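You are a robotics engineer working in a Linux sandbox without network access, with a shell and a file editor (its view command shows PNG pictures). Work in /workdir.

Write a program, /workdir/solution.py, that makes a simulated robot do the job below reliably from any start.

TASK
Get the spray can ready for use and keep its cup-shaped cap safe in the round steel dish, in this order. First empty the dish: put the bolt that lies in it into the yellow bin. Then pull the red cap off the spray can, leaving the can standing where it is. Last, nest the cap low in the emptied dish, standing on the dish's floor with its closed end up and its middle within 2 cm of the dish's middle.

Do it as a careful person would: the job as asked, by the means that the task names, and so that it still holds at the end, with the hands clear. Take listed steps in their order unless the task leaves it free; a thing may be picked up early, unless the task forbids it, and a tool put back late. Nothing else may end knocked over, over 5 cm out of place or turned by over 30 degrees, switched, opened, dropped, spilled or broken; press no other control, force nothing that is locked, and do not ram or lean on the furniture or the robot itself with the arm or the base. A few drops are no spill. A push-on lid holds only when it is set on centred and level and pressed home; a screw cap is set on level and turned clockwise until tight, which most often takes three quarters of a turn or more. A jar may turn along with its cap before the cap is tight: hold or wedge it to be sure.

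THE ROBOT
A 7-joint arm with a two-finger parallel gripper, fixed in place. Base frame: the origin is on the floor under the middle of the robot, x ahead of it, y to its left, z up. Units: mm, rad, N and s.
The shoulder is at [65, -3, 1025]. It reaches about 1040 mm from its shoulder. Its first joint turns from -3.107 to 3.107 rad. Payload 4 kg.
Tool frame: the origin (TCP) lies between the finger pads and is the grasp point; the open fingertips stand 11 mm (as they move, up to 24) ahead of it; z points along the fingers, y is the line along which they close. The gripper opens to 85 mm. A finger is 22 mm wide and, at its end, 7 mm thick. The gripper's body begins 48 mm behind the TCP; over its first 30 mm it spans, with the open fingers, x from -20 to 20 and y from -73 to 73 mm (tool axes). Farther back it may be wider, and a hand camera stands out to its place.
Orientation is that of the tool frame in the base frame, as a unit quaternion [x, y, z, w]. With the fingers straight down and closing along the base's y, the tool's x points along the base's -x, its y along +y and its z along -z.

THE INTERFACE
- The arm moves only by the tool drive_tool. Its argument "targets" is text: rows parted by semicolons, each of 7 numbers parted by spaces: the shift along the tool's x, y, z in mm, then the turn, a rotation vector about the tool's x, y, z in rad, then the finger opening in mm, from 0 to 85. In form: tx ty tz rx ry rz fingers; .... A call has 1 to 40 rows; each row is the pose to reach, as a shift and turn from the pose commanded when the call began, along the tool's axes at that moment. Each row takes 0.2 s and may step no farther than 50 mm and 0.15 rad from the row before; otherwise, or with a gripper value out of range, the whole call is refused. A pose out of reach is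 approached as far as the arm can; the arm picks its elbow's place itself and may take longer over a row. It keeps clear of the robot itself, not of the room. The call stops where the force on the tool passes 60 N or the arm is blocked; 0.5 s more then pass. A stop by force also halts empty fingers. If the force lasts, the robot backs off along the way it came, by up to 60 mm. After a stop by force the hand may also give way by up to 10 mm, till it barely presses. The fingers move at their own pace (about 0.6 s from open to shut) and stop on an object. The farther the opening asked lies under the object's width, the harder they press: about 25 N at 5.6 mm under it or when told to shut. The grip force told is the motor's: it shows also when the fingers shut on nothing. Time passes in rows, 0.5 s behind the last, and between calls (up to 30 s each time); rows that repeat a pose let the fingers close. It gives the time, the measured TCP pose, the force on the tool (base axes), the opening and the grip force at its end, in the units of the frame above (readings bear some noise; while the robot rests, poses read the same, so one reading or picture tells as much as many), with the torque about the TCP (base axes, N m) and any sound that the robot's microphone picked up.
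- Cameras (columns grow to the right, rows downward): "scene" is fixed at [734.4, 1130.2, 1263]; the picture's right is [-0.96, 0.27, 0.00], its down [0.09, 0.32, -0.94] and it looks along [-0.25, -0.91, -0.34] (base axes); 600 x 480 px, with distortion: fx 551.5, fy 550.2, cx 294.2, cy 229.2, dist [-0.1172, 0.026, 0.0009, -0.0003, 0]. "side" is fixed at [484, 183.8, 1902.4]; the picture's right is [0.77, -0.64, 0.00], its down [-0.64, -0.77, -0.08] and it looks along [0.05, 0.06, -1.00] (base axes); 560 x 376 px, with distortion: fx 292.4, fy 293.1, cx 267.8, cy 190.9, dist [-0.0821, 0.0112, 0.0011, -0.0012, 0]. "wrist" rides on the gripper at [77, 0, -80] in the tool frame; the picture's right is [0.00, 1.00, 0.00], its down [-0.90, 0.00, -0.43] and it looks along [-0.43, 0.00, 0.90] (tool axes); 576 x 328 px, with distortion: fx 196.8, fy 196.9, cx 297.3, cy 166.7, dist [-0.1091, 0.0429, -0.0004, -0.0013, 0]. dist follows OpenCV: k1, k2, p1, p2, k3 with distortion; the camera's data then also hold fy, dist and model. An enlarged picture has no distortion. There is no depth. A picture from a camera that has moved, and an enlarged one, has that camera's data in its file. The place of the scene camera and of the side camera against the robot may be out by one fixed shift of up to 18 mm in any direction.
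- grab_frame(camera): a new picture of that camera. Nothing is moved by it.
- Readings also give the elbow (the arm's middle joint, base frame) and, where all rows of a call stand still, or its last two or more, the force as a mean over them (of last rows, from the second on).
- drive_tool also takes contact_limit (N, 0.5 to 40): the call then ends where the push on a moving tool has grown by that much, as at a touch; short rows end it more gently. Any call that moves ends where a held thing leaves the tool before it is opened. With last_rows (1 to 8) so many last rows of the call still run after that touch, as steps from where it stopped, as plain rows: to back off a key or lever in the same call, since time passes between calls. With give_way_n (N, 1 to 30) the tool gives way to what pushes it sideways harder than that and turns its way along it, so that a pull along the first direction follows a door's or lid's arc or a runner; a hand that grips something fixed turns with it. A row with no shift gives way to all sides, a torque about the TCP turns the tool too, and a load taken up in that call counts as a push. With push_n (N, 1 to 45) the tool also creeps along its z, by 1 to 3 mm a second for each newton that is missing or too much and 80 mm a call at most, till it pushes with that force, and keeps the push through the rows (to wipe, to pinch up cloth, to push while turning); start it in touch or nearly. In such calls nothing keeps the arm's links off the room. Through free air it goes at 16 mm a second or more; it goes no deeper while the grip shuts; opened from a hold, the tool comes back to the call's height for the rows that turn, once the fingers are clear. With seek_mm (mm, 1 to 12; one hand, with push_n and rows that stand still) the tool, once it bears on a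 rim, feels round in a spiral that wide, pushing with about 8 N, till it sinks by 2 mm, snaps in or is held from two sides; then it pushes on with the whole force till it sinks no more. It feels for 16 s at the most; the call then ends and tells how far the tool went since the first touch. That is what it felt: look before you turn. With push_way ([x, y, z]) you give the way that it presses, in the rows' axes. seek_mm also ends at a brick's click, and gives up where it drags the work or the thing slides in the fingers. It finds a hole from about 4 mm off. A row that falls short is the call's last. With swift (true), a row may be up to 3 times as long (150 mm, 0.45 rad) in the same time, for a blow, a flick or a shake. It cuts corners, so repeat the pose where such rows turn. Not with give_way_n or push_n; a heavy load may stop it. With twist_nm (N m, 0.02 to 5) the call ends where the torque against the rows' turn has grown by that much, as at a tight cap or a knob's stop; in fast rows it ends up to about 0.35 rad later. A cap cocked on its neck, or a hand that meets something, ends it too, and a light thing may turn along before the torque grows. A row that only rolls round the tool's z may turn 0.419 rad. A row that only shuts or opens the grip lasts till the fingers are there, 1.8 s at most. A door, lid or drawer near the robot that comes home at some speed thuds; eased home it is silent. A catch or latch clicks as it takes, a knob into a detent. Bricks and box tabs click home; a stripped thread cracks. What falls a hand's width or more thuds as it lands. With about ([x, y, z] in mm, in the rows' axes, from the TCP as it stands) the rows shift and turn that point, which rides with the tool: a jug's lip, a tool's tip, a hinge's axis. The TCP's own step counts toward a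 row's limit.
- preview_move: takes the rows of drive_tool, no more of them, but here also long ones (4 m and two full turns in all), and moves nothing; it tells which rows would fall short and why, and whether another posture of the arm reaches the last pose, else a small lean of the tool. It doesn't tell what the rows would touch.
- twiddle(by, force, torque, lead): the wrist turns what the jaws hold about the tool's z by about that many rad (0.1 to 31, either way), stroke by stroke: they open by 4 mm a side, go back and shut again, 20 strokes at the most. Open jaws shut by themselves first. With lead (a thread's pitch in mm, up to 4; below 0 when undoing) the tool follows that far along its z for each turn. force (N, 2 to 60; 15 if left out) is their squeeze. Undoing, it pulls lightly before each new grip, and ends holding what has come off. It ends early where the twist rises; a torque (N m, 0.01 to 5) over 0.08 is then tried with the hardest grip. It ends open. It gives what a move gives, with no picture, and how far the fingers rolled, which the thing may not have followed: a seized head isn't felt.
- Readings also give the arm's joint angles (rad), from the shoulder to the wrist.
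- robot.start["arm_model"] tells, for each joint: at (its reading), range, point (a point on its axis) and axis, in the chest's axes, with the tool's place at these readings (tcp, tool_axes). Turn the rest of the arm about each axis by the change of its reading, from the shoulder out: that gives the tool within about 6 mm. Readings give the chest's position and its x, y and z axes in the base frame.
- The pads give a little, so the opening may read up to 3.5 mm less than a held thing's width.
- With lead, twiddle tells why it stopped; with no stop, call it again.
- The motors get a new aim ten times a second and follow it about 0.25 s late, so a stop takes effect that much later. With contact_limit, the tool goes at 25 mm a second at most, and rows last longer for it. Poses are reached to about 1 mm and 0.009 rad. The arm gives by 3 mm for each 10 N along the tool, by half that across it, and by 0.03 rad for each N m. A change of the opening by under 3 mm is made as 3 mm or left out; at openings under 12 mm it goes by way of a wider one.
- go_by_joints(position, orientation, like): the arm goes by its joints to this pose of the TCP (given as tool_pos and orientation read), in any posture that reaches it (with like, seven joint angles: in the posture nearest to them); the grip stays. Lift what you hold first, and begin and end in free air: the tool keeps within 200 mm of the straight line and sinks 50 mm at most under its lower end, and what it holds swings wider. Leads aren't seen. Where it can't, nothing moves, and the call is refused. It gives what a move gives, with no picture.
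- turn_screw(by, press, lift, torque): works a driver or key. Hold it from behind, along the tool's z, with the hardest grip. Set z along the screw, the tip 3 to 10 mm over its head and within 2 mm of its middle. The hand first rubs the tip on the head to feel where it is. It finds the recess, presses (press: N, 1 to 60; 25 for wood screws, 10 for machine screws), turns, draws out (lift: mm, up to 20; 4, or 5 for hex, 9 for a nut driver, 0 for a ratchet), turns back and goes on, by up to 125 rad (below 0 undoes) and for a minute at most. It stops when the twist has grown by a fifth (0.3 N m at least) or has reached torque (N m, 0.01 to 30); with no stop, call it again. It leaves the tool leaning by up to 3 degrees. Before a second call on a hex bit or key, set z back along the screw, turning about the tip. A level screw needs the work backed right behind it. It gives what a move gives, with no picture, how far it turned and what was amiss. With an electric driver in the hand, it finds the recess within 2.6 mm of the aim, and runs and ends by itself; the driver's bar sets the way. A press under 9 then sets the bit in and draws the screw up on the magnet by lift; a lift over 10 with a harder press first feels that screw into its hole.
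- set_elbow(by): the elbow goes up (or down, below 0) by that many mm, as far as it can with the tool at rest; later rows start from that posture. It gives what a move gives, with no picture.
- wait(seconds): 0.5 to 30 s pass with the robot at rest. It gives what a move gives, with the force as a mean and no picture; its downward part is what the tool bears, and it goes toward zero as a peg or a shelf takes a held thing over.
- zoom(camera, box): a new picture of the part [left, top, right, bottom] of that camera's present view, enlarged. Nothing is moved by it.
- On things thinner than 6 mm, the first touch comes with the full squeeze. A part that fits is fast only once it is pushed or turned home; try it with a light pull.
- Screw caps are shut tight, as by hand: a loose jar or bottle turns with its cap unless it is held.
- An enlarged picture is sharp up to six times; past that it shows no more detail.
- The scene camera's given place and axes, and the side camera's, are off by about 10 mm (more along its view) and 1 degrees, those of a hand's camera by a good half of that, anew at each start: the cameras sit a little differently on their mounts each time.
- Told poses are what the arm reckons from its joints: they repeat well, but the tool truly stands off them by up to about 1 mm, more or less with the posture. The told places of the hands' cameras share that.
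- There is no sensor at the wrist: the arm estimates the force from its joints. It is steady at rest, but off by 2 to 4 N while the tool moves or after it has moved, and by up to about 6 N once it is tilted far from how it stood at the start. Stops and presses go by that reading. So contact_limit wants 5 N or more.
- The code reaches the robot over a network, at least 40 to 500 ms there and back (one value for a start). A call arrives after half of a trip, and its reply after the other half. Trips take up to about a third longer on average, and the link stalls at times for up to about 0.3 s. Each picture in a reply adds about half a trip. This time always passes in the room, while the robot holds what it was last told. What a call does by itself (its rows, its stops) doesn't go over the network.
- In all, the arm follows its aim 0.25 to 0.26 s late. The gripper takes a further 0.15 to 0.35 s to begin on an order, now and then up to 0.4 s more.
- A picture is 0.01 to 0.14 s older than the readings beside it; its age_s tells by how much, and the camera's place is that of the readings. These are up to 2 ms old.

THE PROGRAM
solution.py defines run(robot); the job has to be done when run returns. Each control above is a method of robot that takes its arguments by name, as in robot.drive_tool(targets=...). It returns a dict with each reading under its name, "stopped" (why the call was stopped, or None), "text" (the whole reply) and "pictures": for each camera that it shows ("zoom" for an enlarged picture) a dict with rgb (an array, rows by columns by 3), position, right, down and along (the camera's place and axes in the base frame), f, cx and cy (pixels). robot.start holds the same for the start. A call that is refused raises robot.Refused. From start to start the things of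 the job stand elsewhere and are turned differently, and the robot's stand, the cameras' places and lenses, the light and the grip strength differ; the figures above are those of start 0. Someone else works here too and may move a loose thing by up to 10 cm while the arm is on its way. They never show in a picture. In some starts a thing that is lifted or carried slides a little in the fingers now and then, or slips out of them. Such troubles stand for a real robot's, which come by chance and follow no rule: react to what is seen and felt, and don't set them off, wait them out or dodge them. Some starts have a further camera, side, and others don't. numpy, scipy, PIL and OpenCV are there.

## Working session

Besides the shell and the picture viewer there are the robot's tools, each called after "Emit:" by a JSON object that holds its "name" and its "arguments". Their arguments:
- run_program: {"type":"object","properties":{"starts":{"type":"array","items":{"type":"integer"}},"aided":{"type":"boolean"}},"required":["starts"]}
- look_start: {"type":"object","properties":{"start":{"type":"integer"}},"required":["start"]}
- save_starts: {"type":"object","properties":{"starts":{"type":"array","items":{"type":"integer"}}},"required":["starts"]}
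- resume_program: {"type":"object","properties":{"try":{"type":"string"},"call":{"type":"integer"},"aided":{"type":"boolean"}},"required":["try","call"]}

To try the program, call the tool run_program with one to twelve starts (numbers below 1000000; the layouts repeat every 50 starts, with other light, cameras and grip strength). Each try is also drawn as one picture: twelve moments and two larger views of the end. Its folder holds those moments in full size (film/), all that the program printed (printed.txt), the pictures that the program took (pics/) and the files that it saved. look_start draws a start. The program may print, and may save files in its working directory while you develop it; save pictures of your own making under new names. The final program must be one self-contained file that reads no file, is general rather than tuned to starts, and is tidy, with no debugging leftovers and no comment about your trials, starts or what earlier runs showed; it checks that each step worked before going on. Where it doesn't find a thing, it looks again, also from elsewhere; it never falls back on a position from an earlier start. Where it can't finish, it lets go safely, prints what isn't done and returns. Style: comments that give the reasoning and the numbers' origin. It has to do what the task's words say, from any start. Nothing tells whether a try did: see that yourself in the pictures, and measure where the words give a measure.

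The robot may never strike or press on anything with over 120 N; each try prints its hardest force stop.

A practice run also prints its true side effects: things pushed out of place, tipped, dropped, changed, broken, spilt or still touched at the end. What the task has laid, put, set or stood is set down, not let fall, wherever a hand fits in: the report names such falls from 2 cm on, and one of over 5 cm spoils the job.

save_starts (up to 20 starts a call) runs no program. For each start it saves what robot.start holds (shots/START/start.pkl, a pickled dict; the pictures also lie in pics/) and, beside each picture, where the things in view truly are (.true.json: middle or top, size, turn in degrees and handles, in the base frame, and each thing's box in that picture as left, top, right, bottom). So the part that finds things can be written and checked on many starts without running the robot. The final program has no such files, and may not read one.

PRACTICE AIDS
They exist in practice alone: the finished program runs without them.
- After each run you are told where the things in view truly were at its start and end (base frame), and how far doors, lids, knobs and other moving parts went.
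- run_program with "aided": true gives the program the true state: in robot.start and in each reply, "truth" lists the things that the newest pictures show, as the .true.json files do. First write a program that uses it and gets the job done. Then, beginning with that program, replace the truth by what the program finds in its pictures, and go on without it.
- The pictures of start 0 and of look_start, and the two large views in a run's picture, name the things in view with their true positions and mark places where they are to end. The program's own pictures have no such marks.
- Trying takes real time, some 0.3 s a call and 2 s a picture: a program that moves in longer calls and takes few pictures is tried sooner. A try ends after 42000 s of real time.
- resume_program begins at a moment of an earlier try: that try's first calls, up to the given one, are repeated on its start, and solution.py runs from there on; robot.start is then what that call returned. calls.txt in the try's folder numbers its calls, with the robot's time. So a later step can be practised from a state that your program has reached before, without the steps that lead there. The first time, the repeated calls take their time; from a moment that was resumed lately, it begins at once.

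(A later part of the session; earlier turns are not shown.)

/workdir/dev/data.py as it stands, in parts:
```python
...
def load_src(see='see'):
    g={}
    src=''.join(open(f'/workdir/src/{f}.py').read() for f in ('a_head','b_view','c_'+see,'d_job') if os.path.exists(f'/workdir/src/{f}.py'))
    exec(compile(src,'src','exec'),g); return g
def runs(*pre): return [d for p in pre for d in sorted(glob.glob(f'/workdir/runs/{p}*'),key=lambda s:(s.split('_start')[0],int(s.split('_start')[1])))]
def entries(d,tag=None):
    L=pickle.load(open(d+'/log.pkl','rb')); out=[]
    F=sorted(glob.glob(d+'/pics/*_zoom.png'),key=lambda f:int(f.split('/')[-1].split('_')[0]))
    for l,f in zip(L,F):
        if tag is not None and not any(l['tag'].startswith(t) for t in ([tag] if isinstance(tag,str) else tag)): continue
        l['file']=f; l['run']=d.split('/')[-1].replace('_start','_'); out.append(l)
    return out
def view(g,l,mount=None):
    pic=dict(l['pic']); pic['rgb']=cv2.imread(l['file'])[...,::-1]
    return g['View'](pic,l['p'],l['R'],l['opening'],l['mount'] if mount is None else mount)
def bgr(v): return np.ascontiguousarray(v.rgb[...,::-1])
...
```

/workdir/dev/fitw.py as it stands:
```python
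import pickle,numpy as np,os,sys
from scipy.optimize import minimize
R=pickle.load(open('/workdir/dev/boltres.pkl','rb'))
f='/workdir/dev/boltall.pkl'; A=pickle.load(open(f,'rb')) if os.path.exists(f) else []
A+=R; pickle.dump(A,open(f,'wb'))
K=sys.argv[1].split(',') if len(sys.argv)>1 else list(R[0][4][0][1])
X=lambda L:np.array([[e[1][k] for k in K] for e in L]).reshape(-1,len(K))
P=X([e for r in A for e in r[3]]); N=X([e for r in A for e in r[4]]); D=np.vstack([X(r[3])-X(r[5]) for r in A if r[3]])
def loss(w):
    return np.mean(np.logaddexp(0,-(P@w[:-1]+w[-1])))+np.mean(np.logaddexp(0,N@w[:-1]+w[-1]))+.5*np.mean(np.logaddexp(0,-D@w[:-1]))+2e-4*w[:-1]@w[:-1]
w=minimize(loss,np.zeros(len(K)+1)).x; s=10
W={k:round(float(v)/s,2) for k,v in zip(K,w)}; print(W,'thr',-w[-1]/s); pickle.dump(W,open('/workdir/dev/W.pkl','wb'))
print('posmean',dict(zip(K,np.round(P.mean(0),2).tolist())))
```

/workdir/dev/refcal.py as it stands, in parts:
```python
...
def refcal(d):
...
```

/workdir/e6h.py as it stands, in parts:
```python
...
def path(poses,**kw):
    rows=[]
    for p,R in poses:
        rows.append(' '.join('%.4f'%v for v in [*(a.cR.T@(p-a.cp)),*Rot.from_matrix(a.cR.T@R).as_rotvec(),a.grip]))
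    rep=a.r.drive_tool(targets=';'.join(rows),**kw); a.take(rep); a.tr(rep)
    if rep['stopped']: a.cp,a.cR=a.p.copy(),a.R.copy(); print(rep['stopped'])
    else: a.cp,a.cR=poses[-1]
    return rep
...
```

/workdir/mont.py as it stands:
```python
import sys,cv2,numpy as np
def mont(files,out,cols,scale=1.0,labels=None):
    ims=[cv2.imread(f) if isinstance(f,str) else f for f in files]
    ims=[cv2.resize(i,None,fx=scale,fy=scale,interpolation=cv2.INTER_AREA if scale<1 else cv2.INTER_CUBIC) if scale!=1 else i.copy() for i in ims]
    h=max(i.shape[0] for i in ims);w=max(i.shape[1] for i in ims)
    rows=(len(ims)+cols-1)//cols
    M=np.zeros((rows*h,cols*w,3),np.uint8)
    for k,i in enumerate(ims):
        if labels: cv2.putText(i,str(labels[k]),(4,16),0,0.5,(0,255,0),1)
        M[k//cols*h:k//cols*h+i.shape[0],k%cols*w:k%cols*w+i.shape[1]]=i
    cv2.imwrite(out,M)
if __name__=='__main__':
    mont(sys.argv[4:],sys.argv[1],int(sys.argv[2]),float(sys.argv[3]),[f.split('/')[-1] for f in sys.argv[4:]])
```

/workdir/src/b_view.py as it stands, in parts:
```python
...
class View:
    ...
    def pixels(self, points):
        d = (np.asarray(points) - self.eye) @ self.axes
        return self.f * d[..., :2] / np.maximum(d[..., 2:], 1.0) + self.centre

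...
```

```bash
cd /workdir && for c in 0.035 0.06; do sed -i -E "s/grain \*\* 2 \+ 0\.[0-9]+ \*\* 2/grain ** 2 + $c ** 2/" src/c_see.py; rm -f dev/boltall.pkl; python dev/t_bolt.py 037 038 >/dev/null; python dev/fitw.py > /dev/null; python dev/t_bolt.py 037 038 >/dev/null; python dev/fitw.py;  python dev/t_bolt.py 037 038; cp dev/boltall.pkl dev/boltall_$c.pkl; done
```

```text
{'Smin': 0.61, 'Smean': 0.53, 'Omin': 0.62, 'Omean': 0.69, 'Hmin': 0.88, 'Hmax': 0.03, 'Hx': 0.55, 'Tx': 0.05, 'Lmin': 0.31, 'Lmax': -0.01, 'E1': -0.51, 'E2': -0.18, 'E1o': -0.18, 'E2o': -0.32, 'HS': -0.32, 'K': 0.31} thr 1.9106151578749402
posmean {'Smin': 0.74, 'Smean': 0.77, 'Omin': 0.58, 'Omean': 0.66, 'Hmin': 0.49, 'Hmax': 0.58, 'Hx': 0.11, 'Tx': -0.08, 'Lmin': 0.2, 'Lmax': 0.31, 'E1': 0.15, 'E2': 0.18, 'E1o': -0.01, 'E2o': -0.08, 'HS': 0.21, 'K': 1.0}
se 54 pos [2.2  2.32 2.43] neg [1.43 1.7  1.79] flips 0
pi 42 pos [2.06 2.24 2.34] neg [1.42 1.55 1.74] flips 0
la 12 pos [2.26 2.26 2.4 ] neg [1.13 1.2  1.41] flips 0
{'Smin': 0.58, 'Smean': 0.57, 'Omin': 0.58, 'Omean': 0.73, 'Hmin': 0.78, 'Hmax': 0.06, 'Hx': 0.62, 'Tx': 0.07, 'Lmin': 0.11, 'Lmax': -0.27, 'E1': -0.58, 'E2': -0.52, 'E1o': -0.13, 'E2o': -0.18, 'HS': -0.46, 'K': 0.39} thr 1.4824187666649917
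posmean {'Smin': 0.6, 'Smean': 0.63, 'Omin': 0.48, 'Omean': 0.55, 'Hmin': 0.36, 'Hmax': 0.43, 'Hx': 0.09, 'Tx': -0.09, 'Lmin': 0.1, 'Lmax': 0.18, 'E1': 0.09, 'E2': 0.09, 'E1o': -0.01, 'E2o': -0.04, 'HS': 0.11, 'K': 1.0}
se 54 pos [1.68 1.86 1.99] neg [1.   1.21 1.4 ] flips 0
pi 42 pos [1.59 1.8  1.92] neg [1.01 1.16 1.39] flips 0
la 12 pos [1.81 1.82 1.93] neg [0.93 0.97 1.06] flips 0
```

```bash
cd /workdir && python - <<'E'
import sys; sys.path.insert(0,'/workdir/dev')
from data import *
g=load_src(); REF=pickle.load(open('/workdir/dev/refcal.pkl','rb'))
ims=[];lab=[]
for s in (0,3,6,7,9,12,1,5):
    d=[r for r in runs('037','038') if r.endswith('start%d'%s)][0]; l=entries(d,'check_mount')[2]; v=view(g,l,REF[s]); o=l['opening']
    Z,A=np.meshgrid(np.arange(16,-34,-.125),np.arange(-6,14,.125),indexing='ij'); P1=np.stack([11+0*Z,-(o/2+A[:,::-1]),Z],-1)
    Z,A=np.meshgrid(np.arange(16,-34,-.125),np.arange(14,-15,-.125),indexing='ij'); P2=np.stack([A,-o/2+0*Z,Z],-1)
    u=v.pixels(l['p']+np.hstack([P1,P2])@l['R'].T).astype(np.float32); im=cv2.remap(bgr(v),u[...,0],u[...,1],cv2.INTER_LINEAR)
    im=np.clip(im*1.7,0,255).astype(np.uint8)
    for z in (11,-26): im[int((16-z)*8),::4]=(0,255,0)
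    for y in (0,7): im[::4,int((14-y)*8)]=(0,255,0)
    for x in (11,-11): im[::4,160+int((14-x)*8)]=(0,255,255)
    ims.append(im); lab.append(l['run']+' %.1f'%o)
mont(ims,'v/a.png',4,1,lab)
E
```

```text
(no output)
```

View /workdir/v/a.png

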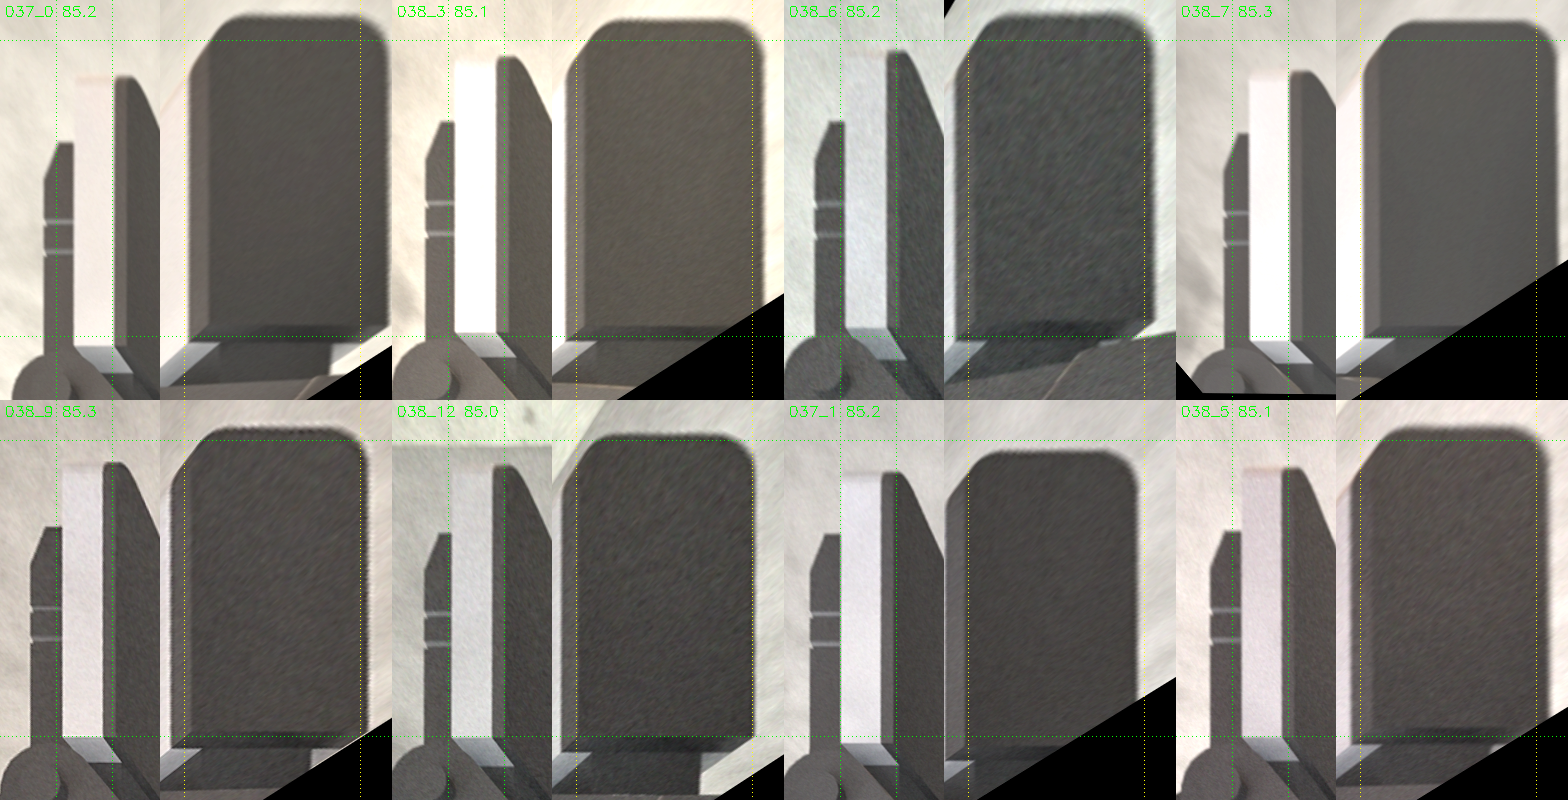

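```bash
cd /workdir && ls && wc -l src/* dev/* && cat mk && cat src/a_head.py
```

```text
dev
e1.py
e2.py
e3.py
e4.py
e5.py
e6.py
e6h.py
e7.py
e7h.py
lib0.py
mk
mont.py
pics
runs
shots
solution.py
src
start0
summ.py
v
    202 src/a_head.py
     38 src/b_view.py
    210 src/c_see.py
     13 src/c_truth.py
    394 src/d_job.py
     43 src/z_debug.py
      7 dev/W.pkl
    790 dev/boltall.pkl
    799 dev/boltall_0.035.pkl
    790 dev/boltall_0.06.pkl
    454 dev/boltres.pkl
     24 dev/data.py
      2 dev/ev.sh
     13 dev/fitw.py
     17 dev/h1.py
      3 dev/lg.sh
     32 dev/m.py
     57 dev/p1.py
     71 dev/p2.py
     73 dev/p3.py
     75 dev/p4.py
     29 dev/p5.py
     72 dev/p6.py
     80 dev/p7.py
     83 dev/p8.py
     73 dev/p9.py
      1 dev/refcal.pkl
     35 dev/refcal.py
     24 dev/t_bolt.py
     11 dev/t_cap.py
     20 dev/t_dish.py
     23 dev/t_shape.py
      1 dev/tab.py
     11 dev/vlog.py
   4570 total
#!/bin/bash
# mk truth|see [final]
cd /workdir
if [ "$2" = final ]; then cat src/a_head.py src/b_view.py src/c_$1.py src/d_job.py > solution.py
else (cat src/a_head.py src/b_view.py src/c_$1.py src/d_job.py src/z_debug.py; echo "$2") > solution.py; fi
python -c "import ast;ast.parse(open('solution.py').read())"
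"""Empty the steel dish into the yellow bin, uncap the spray can, nest the cap in the dish.

Lengths are in mm, angles in rad, forces in N; places are in the base frame.
"""
from collections import namedtuple

import cv2
import numpy as np
from scipy import ndimage, optimize
from scipy.spatial.transform import Rotation

# The workplace and its things, as measured on them.
LEDGE = 780.0                           # top of the ledge on which everything stands
DISH_RADIUS, DISH_RIM, DISH_FLOOR = 74.0, LEDGE + 42, LEDGE + 14
BIN_HALF_LENGTH, BIN_HALF_WIDTH = 117.5, 75.0
BIN_RIM, BIN_FLOOR = LEDGE + 125, LEDGE + 3
BOLT_LENGTH, BOLT_SHANK = 58.0, 10.0
CAP_RADIUS, CAP_HEIGHT = 33.0, 46.0     # the cap is flush with the can
SEAM = LEDGE + 130                      # where the seated cap meets the can
CAN_TOP = SEAM + CAP_HEIGHT

# The arm, from its model: shoulder, upper arm, forearm, and wrist to TCP.
SHOULDER = np.array([60.0, 0.0, 1025.0])
UPPER_ARM, FOREARM, HAND_LENGTH = 420.8, 314.4, 310.0
TIP = 24.0                              # how far the nearly shut fingertips stand ahead of the TCP
HIGH = CAN_TOP + 85                     # a swing by the joints may sink 50 mm and still clears the can

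UP = np.array([0.0, 0.0, 1.0])


class Failed(Exception):
    """The job cannot be carried on."""


class Dropped(Exception):
    """The held thing has slipped out of the fingers."""


# ---------------------------------------------------------------- geometry

def turn(vector):
    return Rotation.from_rotvec(vector).as_matrix()


def rotvec(matrix):
    return Rotation.from_matrix(matrix).as_rotvec()


def heading(azimuth):
    return np.array([np.cos(azimuth), np.sin(azimuth), 0.0])


def at(place, z):
    return np.array([place[0], place[1], z], float)


def apart(a, b):
    """Horizontal distance between two places."""
    return float(np.hypot(a[0] - b[0], a[1] - b[1]))


def wrap(angle):
    return (angle + np.pi) % (2 * np.pi) - np.pi


def bearing(place):
    """Azimuth of a place as seen from the shoulder."""
    return float(np.arctan2(place[1] - SHOULDER[1], place[0] - SHOULDER[0]))


def hand(azimuth, tilt=0.0):
    """Tool axes with the fingers down, tilted toward the azimuth; the camera is on that side."""
    z = heading(azimuth) * np.sin(tilt) - UP * np.cos(tilt)
    x = heading(azimuth) * np.cos(tilt) + UP * np.sin(tilt)
    return np.column_stack([x, np.cross(z, x), z])


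def between(a, b, share):
    """The pose that lies a share of the way from pose a to pose b."""
    return a[0] + (b[0] - a[0]) * share, a[1] @ turn(rotvec(a[1].T @ b[1]) * share)


def posture(p, R):
    """Joint angles for a tool pose with the elbow straight up."""
    wrist = p - HAND_LENGTH * R[:, 2] - SHOULDER
    a, b, d = UPPER_ARM, FOREARM, np.linalg.norm(wrist)
    swivel = np.arctan2(wrist[1], wrist[0])
    lean = np.arccos(wrist[2] / d) - np.arccos(np.clip((a * a + d * d - b * b) / (2 * a * d), -1, 1))
    elbow = np.arccos(np.clip((d * d - a * a - b * b) / (2 * a * b), -1, 1))
    M = (turn(UP * swivel) @ turn([0, lean + elbow, 0])).T @ R @ turn(UP * np.pi)
    roll, bend, spin = np.arctan2(-M[1, 2], M[0, 2]), np.arccos(np.clip(M[2, 2], -1, 1)), np.arctan2(-M[2, 1], -M[2, 0])
    if abs(roll) > 2.2:                 # the same pose with the wrist bent the other way
        roll, bend, spin = wrap(roll + np.pi), -bend, wrap(spin + np.pi)
    return [float(v) for v in (swivel, lean, 0.0, elbow, roll, bend, spin)]


def ease(p, R):
    """Margin (rad) of a pose from the joints' limits and from a straight elbow or wrist."""
    _, _, _, elbow, _, bend, spin = posture(p, R)
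    return min(elbow - 0.45, 2.40 - elbow, abs(bend) - 0.2, 1.98 - abs(bend), 2.85 - abs(spin))


def fingertip(opening):
    """How far the fingertips stand ahead of the TCP: they swing on an arc, from 24 shut to 11 open."""
    return TIP - 13 * (opening / 85) ** 2.8


def hand_balls(p, R, opening):
    """Centres and radii of balls that cover fingers, knuckles, camera and wrist."""
    finger = opening / 2 + 7
    balls = [(0, s * y, z, r) for s in (1, -1)
             for y, z, r in ((finger, 10, 13), (finger, -15, 13), (finger + 8, -40, 18), (50, -75, 22))]
    balls += [(85, 0, -105, 20), (60, 30, -157, 25), (60, -30, -157, 25), (-43, 0, -108, 20),
              (0, 0, -110, 40), (0, 0, -160, 45), (0, 0, -230, 45), (0, 0, -310, 55)]
    balls = np.array(balls, float)
    return p + balls[:, :3] @ R.T, balls[:, 3]


# ---------------------------------------------------------------- the arm

class Arm:
    """Moves in the base frame; keeps the last readings and the commanded pose."""

    def __init__(self, robot):
        self.robot = robot
        self.sounds = []
        self.grip = 85.0
        self.held_width = None
        self._read(robot.start)
        self.aim = self.p, self.R

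    def _read(self, reply):
        self.reply = reply
        self.p = np.array(reply["tool_pos"], float)
        self.R = Rotation.from_quat(reply["orientation"]).as_matrix()
        self.force = np.array(reply.get("mean force", reply["contact_force"]), float)
        self.opening = reply["opening"]
        self.listen(reply)

    def listen(self, reply):
        self.sounds += [line for line in reply["text"].splitlines() if line.startswith("heard")]

    def follow(self, poses, grip=None, **options):
        """Drive through the poses, one row each. Returns why the call stopped, or None."""
        if grip is not None:
            self.grip = float(np.clip(grip, 0, 85))
        p0, R0 = self.aim
        rows = [" ".join("%.4f" % v for v in (*(R0.T @ (p - p0)), *rotvec(R0.T @ R), self.grip))
                for p, R in poses]
        self._read(self.robot.drive_tool(targets=";".join(rows), **options))
        stopped = self.reply["stopped"]
        self.aim = (self.p, self.R) if stopped else poses[-1]
        return stopped

    def move(self, p=None, R=None, grip=None, step=40.0, hold=0, **options):
        """Go straight to a pose. Returns True where a touch ended the move."""
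        goal = (self.aim[0] if p is None else np.array(p, float), self.aim[1] if R is None else R)
        for _ in range(6):
            start = self.aim
            rows = max(1, int(np.ceil(max(np.linalg.norm(goal[0] - start[0]) / step,
                                          np.linalg.norm(rotvec(start[1].T @ goal[1])) / 0.12))))
            poses = [between(start, goal, min(1.0, k / rows)) for k in range(1, rows + hold + 1)]
            stopped = self.follow(poses[:40], grip, **options)
            slid = bool(stopped) and "left the tool" in stopped
            if self.held_width:
                if slid:
                    self.follow([self.aim] * 3)
                if self.opening < 0.6 * self.held_width:
                    self.held_width = None
                    raise Dropped
            if stopped and not slid:
                return True
            if not slid and len(poses) <= 40:
                break
        return False

    def go(self, p=None, R=None, **options):
        """A move through free air, which has to arrive."""
        if self.move(p, R, **options):
            raise Failed("the hand met something on its way")
        if not self.arrived():
            raise Failed("the arm does not reach the place")

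    def arrived(self):
        return (np.linalg.norm(self.p - self.aim[0]) < 5
                and np.linalg.norm(rotvec(self.R.T @ self.aim[1])) < 0.04)

    def swing(self, p, R):
        """Go by the joints into the elbow-up posture; straight moves let the elbow wander off."""
        try:
            self._read(self.robot.go_by_joints(
                position=[float(v) for v in p], like=posture(p, R),
                orientation=[float(v) for v in Rotation.from_matrix(R).as_quat()]))
            self.aim = self.p, self.R
        except self.robot.Refused:
            pass
        self.go(p, R)

    def fingers(self, opening):
        """Set the fingers and give them time to get there."""
        self.follow([self.aim] * 4, opening)
```

```bash
cd /workdir && cat src/b_view.py src/c_see.py
```

```text
# ---------------------------------------------------------------- seeing

Lying = namedtuple("Lying", "place azimuth")     # a long thing's middle and the way its axis points


class View:
    """An enlarged (so undistorted) picture of the hand camera, with the mount's error taken out."""

    def __init__(self, picture, p, R, opening, mount):
        self.rgb = np.ascontiguousarray(picture["rgb"])
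        self.p, self.R, self.opening = p, R, opening
        self.cast = np.ones(3, np.float32)
        self.eye = np.array(picture["position"]) + R @ mount[:3]
        self.axes = turn(R @ mount[3:]) @ np.column_stack([picture[k] for k in ("right", "down", "along")])
        self.f, self.centre = picture["f"], np.array([picture["cx"], picture["cy"]])

    def pixels(self, points):
        d = (np.asarray(points) - self.eye) @ self.axes
        return self.f * d[..., :2] / np.maximum(d[..., 2:], 1.0) + self.centre

    def points(self, pixels, z):
        """Where the rays through the pixels meet the level z."""
        rays = ((np.asarray(pixels, float) - self.centre) / self.f) @ self.axes[:, :2].T + self.axes[:, 2]
        return self.eye + rays * (z - self.eye[2]) / np.minimum(rays[..., 2:], -0.05)

    def mask(self, corners):
        """The pixels covered by the convex body with these corners."""
        hull = cv2.convexHull(np.clip(self.pixels(corners), -9999, 9999).astype(np.int32))
        return cv2.fillConvexPoly(np.zeros(self.rgb.shape[:2], np.uint8), hull, 1) > 0

    def hand_mask(self):
        """The pixels covered by the fingers, their links and the palm, with a margin."""
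        inner, tip = self.opening / 2 - 1.5, fingertip(self.opening) + 1.5
        parts = [[(12, side * y, z) for y in (inner, inner + 16) for z in (tip, tip - 45)] for side in (1, -1)]
        parts.append([(20, side * y, z) for side in (1, -1) for y, z in ((inner + 32, tip - 42), (80, -60), (80, -95))])
        return np.any([self.mask(self.p + np.vstack([part, np.multiply(part, [-1, 1, 1])]) @ self.R.T)
                       for part in parts], axis=0)


def circle(radius, z=0.0, count=48):
    angles = np.linspace(0, 2 * np.pi, count, endpoint=False)
    return np.column_stack([radius * np.cos(angles), radius * np.sin(angles), np.full(count, z)])


# Coloured things are found by their outline: the hull of the thing's shape is laid on it.

def colours(view):
    """Hue (0 for red, 0.45 for the orange mat, 0.8 for the bin) and strength of the warm colours."""
    r, g, b = cv2.GaussianBlur(view.rgb.astype(np.float32), (0, 0), 1.0).transpose(2, 0, 1) / view.cast[:, None, None]
    return (g - b) / np.maximum(r - b, 1), (r - np.minimum(g, b)) / (r + 15)


def red(view):
    hue, strength = colours(view)
    return (np.abs(hue) < 0.2) & (strength > 0.3)


def yellow(view):
    hue, strength = colours(view)
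    return (hue > 0.66) & (hue < 1.1) & (strength > 0.38)


def hull_distance(pixels, corners):
    """Distance of the pixels from the convex hull of the corners, below zero inside."""
    hull = corners[cv2.convexHull(corners.astype(np.float32), returnPoints=False)[:, 0]]
    edges = np.roll(hull, -1, axis=0) - hull
    normals = edges[:, ::-1] * [1, -1] / np.maximum(np.linalg.norm(edges, axis=1, keepdims=True), 1e-9)
    return np.max(pixels @ normals.T - np.sum(hull * normals, axis=1), axis=1)


def blobs(view, mask, least):
    """The hull of each patch of the mask, largest first, with the free part of its outline.

    Where a patch meets the picture's border or the black hand, or is hollowed, its
    outline is that of whatever covers it and tells nothing of its own shape.
    """
    mask = cv2.morphologyEx(mask.astype(np.uint8), cv2.MORPH_OPEN, np.ones((3, 3), np.uint8))
    brightness = cv2.blur(view.rgb.max(axis=2), (3, 3))
    covered = brightness < 0.55 * np.median(brightness)
    covered[[0, -1], :] = covered[:, [0, -1]] = True
    covered = cv2.dilate(covered.astype(np.uint8) & (1 - mask | (brightness < 0)), np.ones((9, 9), np.uint8))
    covered[:3] = covered[-3:] = covered[:, :3] = covered[:, -3:] = 1
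    contours = cv2.findContours(mask, cv2.RETR_EXTERNAL, cv2.CHAIN_APPROX_NONE)[0]
    for contour in sorted(contours, key=cv2.contourArea, reverse=True)[:6]:
        points = contour[:, 0]
        if cv2.contourArea(contour) >= least:
            outline = points[(covered[points[:, 1], points[:, 0]] == 0) & (hull_distance(points, points) > -2)]
            if len(outline) > 20:
                yield cv2.convexHull(contour), outline[::len(outline) // 120 + 1].astype(float)


def mm_per_pixel(view, point):
    return (point - view.eye) @ view.axes[:, 2] / view.f


def fit_outline(view, hull, outline, shape, guesses, scale):
    """Best parameters of shape(parameters), the mean misfit in mm, and how well the two overlap."""
    def misfit(x):
        return hull_distance(outline, view.pixels(shape(x)))

    best = min((optimize.least_squares(misfit, guess, loss="soft_l1", x_scale=scale, max_nfev=30)
                for guess in guesses), key=lambda fit: fit.cost)
    corners = shape(best.x)
    seen, model = np.zeros((2, *view.rgb.shape[:2]), np.uint8)
    cv2.fillConvexPoly(seen, hull, 1)
    cv2.fillConvexPoly(model, cv2.convexHull(np.clip(view.pixels(corners), -9999, 9999).astype(np.int32)), 1)
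    return best.x, np.mean(np.abs(best.fun)) * mm_per_pixel(view, corners.mean(axis=0)), np.sum(seen & model) / np.sum(seen | model)


def bin_shape(x):
    """The bin's corners; it is drawn in by 5 mm toward its foot."""
    corners = [(a * (BIN_HALF_LENGTH - inset), b * (BIN_HALF_WIDTH - inset), z)
               for a in (1, -1) for b in (1, -1) for inset, z in ((6, LEDGE), (1, BIN_RIM))]
    return np.array(corners) @ turn(UP * x[2]).T + at(x, 0)


# The cap's red face about its middle, closed end up; the edge of that end is rounded.
CAP_SHAPE = np.vstack([circle(radius, CAP_HEIGHT / 2 - depth)
                       for radius, depth in ((27.7, 0), (31.4, 3), (31.9, 7), (31.6, CAP_HEIGHT + 1))])


def find_bin(view):
    for hull, outline in blobs(view, yellow(view), 1500):
        middle = view.points(hull[:, 0].mean(axis=0), LEDGE + 70)
        guesses = [(*middle[:2], azimuth) for azimuth in np.arange(8) * np.pi / 8]
        x, misfit, overlap = fit_outline(view, hull, outline, bin_shape, guesses, [1, 1, 0.01])
        DBG.append((x, misfit, overlap, outline))
        if misfit < 4 and overlap > 0.8:
            return Lying(at(x, LEDGE), x[2])
    return None


def bin_is_at(view, known):
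    """Whether the yellow outline still lies where the known place puts it."""
    for _, outline in blobs(view, yellow(view), 1500):
        misfit = hull_distance(outline, view.pixels(bin_shape((*known.place[:2], known.azimuth))))
        DBG.append(np.percentile(np.abs(misfit), 75) * mm_per_pixel(view, at(known.place, BIN_RIM)))
        return np.percentile(np.abs(misfit), 75) * mm_per_pixel(view, at(known.place, BIN_RIM)) < 5
    return False


def find_cap(view, top, near=None, span=0.0):
    for hull, outline in blobs(view, red(view), 200):
        middle = view.points(hull[:, 0].mean(axis=0), top - 15)
        if near is not None and apart(middle, near) > span + 30:
            continue
        x, misfit, overlap = fit_outline(
            view, hull, outline, lambda x: CAP_SHAPE + at(x, top - CAP_HEIGHT / 2), [middle[:2]], [1, 1])
        DBG.append((x, misfit, overlap, outline))
        if misfit < 2.5 and overlap > 0.8 and (near is None or apart(x, near) < span):
            return at(x, top)
    return None


# Steel things have no colour of their own. They are found by their edges, in the
# picture laid flat on their level.

def flat_grid(middle, half, step):
    """A square of places round the middle, as complex numbers x + iy."""
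    ticks = np.arange(-round(half / step), round(half / step) + 1) * step
    return middle[0] + ticks[None, :] + 1j * (middle[1] + ticks[:, None])


def edge_field(view, grid, z, hidden):
    """Edges on the level z: the size is 0 to 1, the phase twice the direction across the edge.

    Doubling the direction makes light-to-dark and dark-to-light alike, which reflections call for.
    Also returns where the level can be seen at all.
    """
    pixels = view.pixels(np.stack([grid.real, grid.imag, np.full(grid.shape, z)], axis=-1)).astype(np.float32)
    step = abs(grid[0, 1] - grid[0, 0])
    blur = max(0.8, 0.6 * step * view.f / (view.eye[2] - z))
    image = cv2.GaussianBlur(np.log(view.rgb[..., 1:].mean(axis=2, dtype=np.float32) + 25), (0, 0), blur)
    image[hidden] = np.nan
    down, along = np.gradient(cv2.remap(image, pixels[..., 0], pixels[..., 1], cv2.INTER_LINEAR, borderValue=np.nan))
    seen = np.isfinite(along + down)
    gradient = np.where(seen, along + 1j * down, 0)
    grain = 3 * np.percentile(np.abs(gradient[seen]), 30) if seen.any() else 0
    return gradient ** 2 / (np.abs(gradient) ** 2 + grain ** 2 + 0.06 ** 2), seen


def correlate(field, weights):
    """The real part of the sum of field times conjugate weights, about each place."""
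    return sum(cv2.filter2D(part(field).astype(np.float32), -1, part(weights).astype(np.float32), borderType=cv2.BORDER_CONSTANT)
               for part in ((np.real, np.imag) if np.iscomplexobj(weights) else (np.real,)))


def peak(grid, score, near, span):
    score = np.where(np.abs(grid - complex(near[0], near[1])) <= span, score, -np.inf)
    best = np.unravel_index(np.argmax(score), score.shape)
    return np.array([grid[best].real, grid[best].imag]), score[best]


def find_rings(view, near, span, rings, step):
    """Middle of level circles (radius, z) round one axis, and the share of them that shows as edges."""
    widest = max(radius for radius, _ in rings) + 2 * step
    grid, offsets = flat_grid(near, span + widest, step), flat_grid((0, 0), widest, step)
    score = 0
    for radius, z in rings:
        band = np.exp(-((np.abs(offsets) - radius) / step) ** 2)
        score = score + correlate(edge_field(view, grid, z, view.hand_mask())[0], band / band.sum() * np.exp(2j * np.angle(offsets)))
    return peak(grid, score / len(rings), near, span)


def find_dish(view, near, span):
    """By the inner and outer edge of its rolled rim and the edge of its floor."""
    place, score = find_rings(view, near, span, ((71, DISH_RIM), (DISH_RADIUS, DISH_RIM), (63, DISH_FLOOR)), 1.5)
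    DBG.append((place, score))
    return at(place, DISH_RIM) if score > 0.15 else None


def bolt_features(view, near, span, floor, dish, azimuths):
    step = 0.8
    grid = flat_grid(near, span + 45, step)
    wall = view.mask(at(dish, 0) + np.vstack([circle(77, DISH_RIM), circle(66, LEDGE)])) & ~(
        view.mask(at(dish, 0) + circle(60, DISH_FLOOR)) & view.mask(at(dish, 0) + circle(68, DISH_RIM)))
    field, seen = edge_field(view, grid, floor + 7, view.hand_mask() | wall)
    layers = np.dstack([np.abs(field), field.real, field.imag, seen]).astype(np.float32)
    centre = len(grid) // 2
    for azimuth in azimuths:
        M = cv2.getRotationMatrix2D((centre, centre), np.degrees(azimuth), 1)
        busy, re, im, known = np.moveaxis(cv2.warpAffine(layers, M, grid.shape), -1, 0)
        cross = re * np.cos(2 * azimuth) + im * np.sin(2 * azimuth)
        busy = busy + 0.25 * (1 - known)

        def zone(layer, x, y, length, width):
            mean = cv2.blur(layer, (int(length / step) | 1, int(width / step) | 1))
            return np.roll(mean, (-round(y / step), -round(x / step)), axis=(0, 1))

        S = [zone(busy, x, 0, 16, 11) for x in (-12, 4, 20)]
        Or = [zone(-cross, x, 0, 16, 11) for x in (-12, 4, 20)]
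        H = [zone(busy, -25, y, 9, 4) for y in (-8, 8)]
        L = [zone(busy, 8, y, 44, 5) for y in (-11, 11)]
        F = dict(Smin=np.min(S, 0), Smean=np.mean(S, 0), Omin=np.min(Or, 0), Omean=np.mean(Or, 0), Hmin=np.min(H, 0), Hmax=np.max(H, 0),
                 Hx=zone(cross, -25, 0, 12, 17), Tx=zone(cross, 29, 0, 5, 8), Lmin=np.min(L, 0), Lmax=np.max(L, 0),
                 E1=zone(busy, 38, 0, 10, 20), E2=zone(busy, -41, 0, 10, 24), E1o=zone(-cross, 38, 0, 10, 16), E2o=zone(-cross, -38, 0, 12, 16),
                 HS=np.maximum(zone(busy, -25, -15, 10, 6), zone(busy, -25, 15, 10, 6)), K=zone(known, 0, 0, 58, 10))
        yield azimuth, complex(*near[:2]) + (grid - complex(*near[:2])) * np.exp(1j * azimuth), F


def find_bolt(view, near, span, floor):
    score, place, azimuth = max(((s, p, a) for a, grid, scores in bolt_scores(view, near, span, floor)
                                 for p, s in [peak(grid, scores, near, span)]), key=lambda found: found[0])
    DBG.append((place, score))
    return Lying(at(place, floor), azimuth) if score > 0.4 else None

W=[.4,.6,.5,.4,.4]
DBG=[]
```

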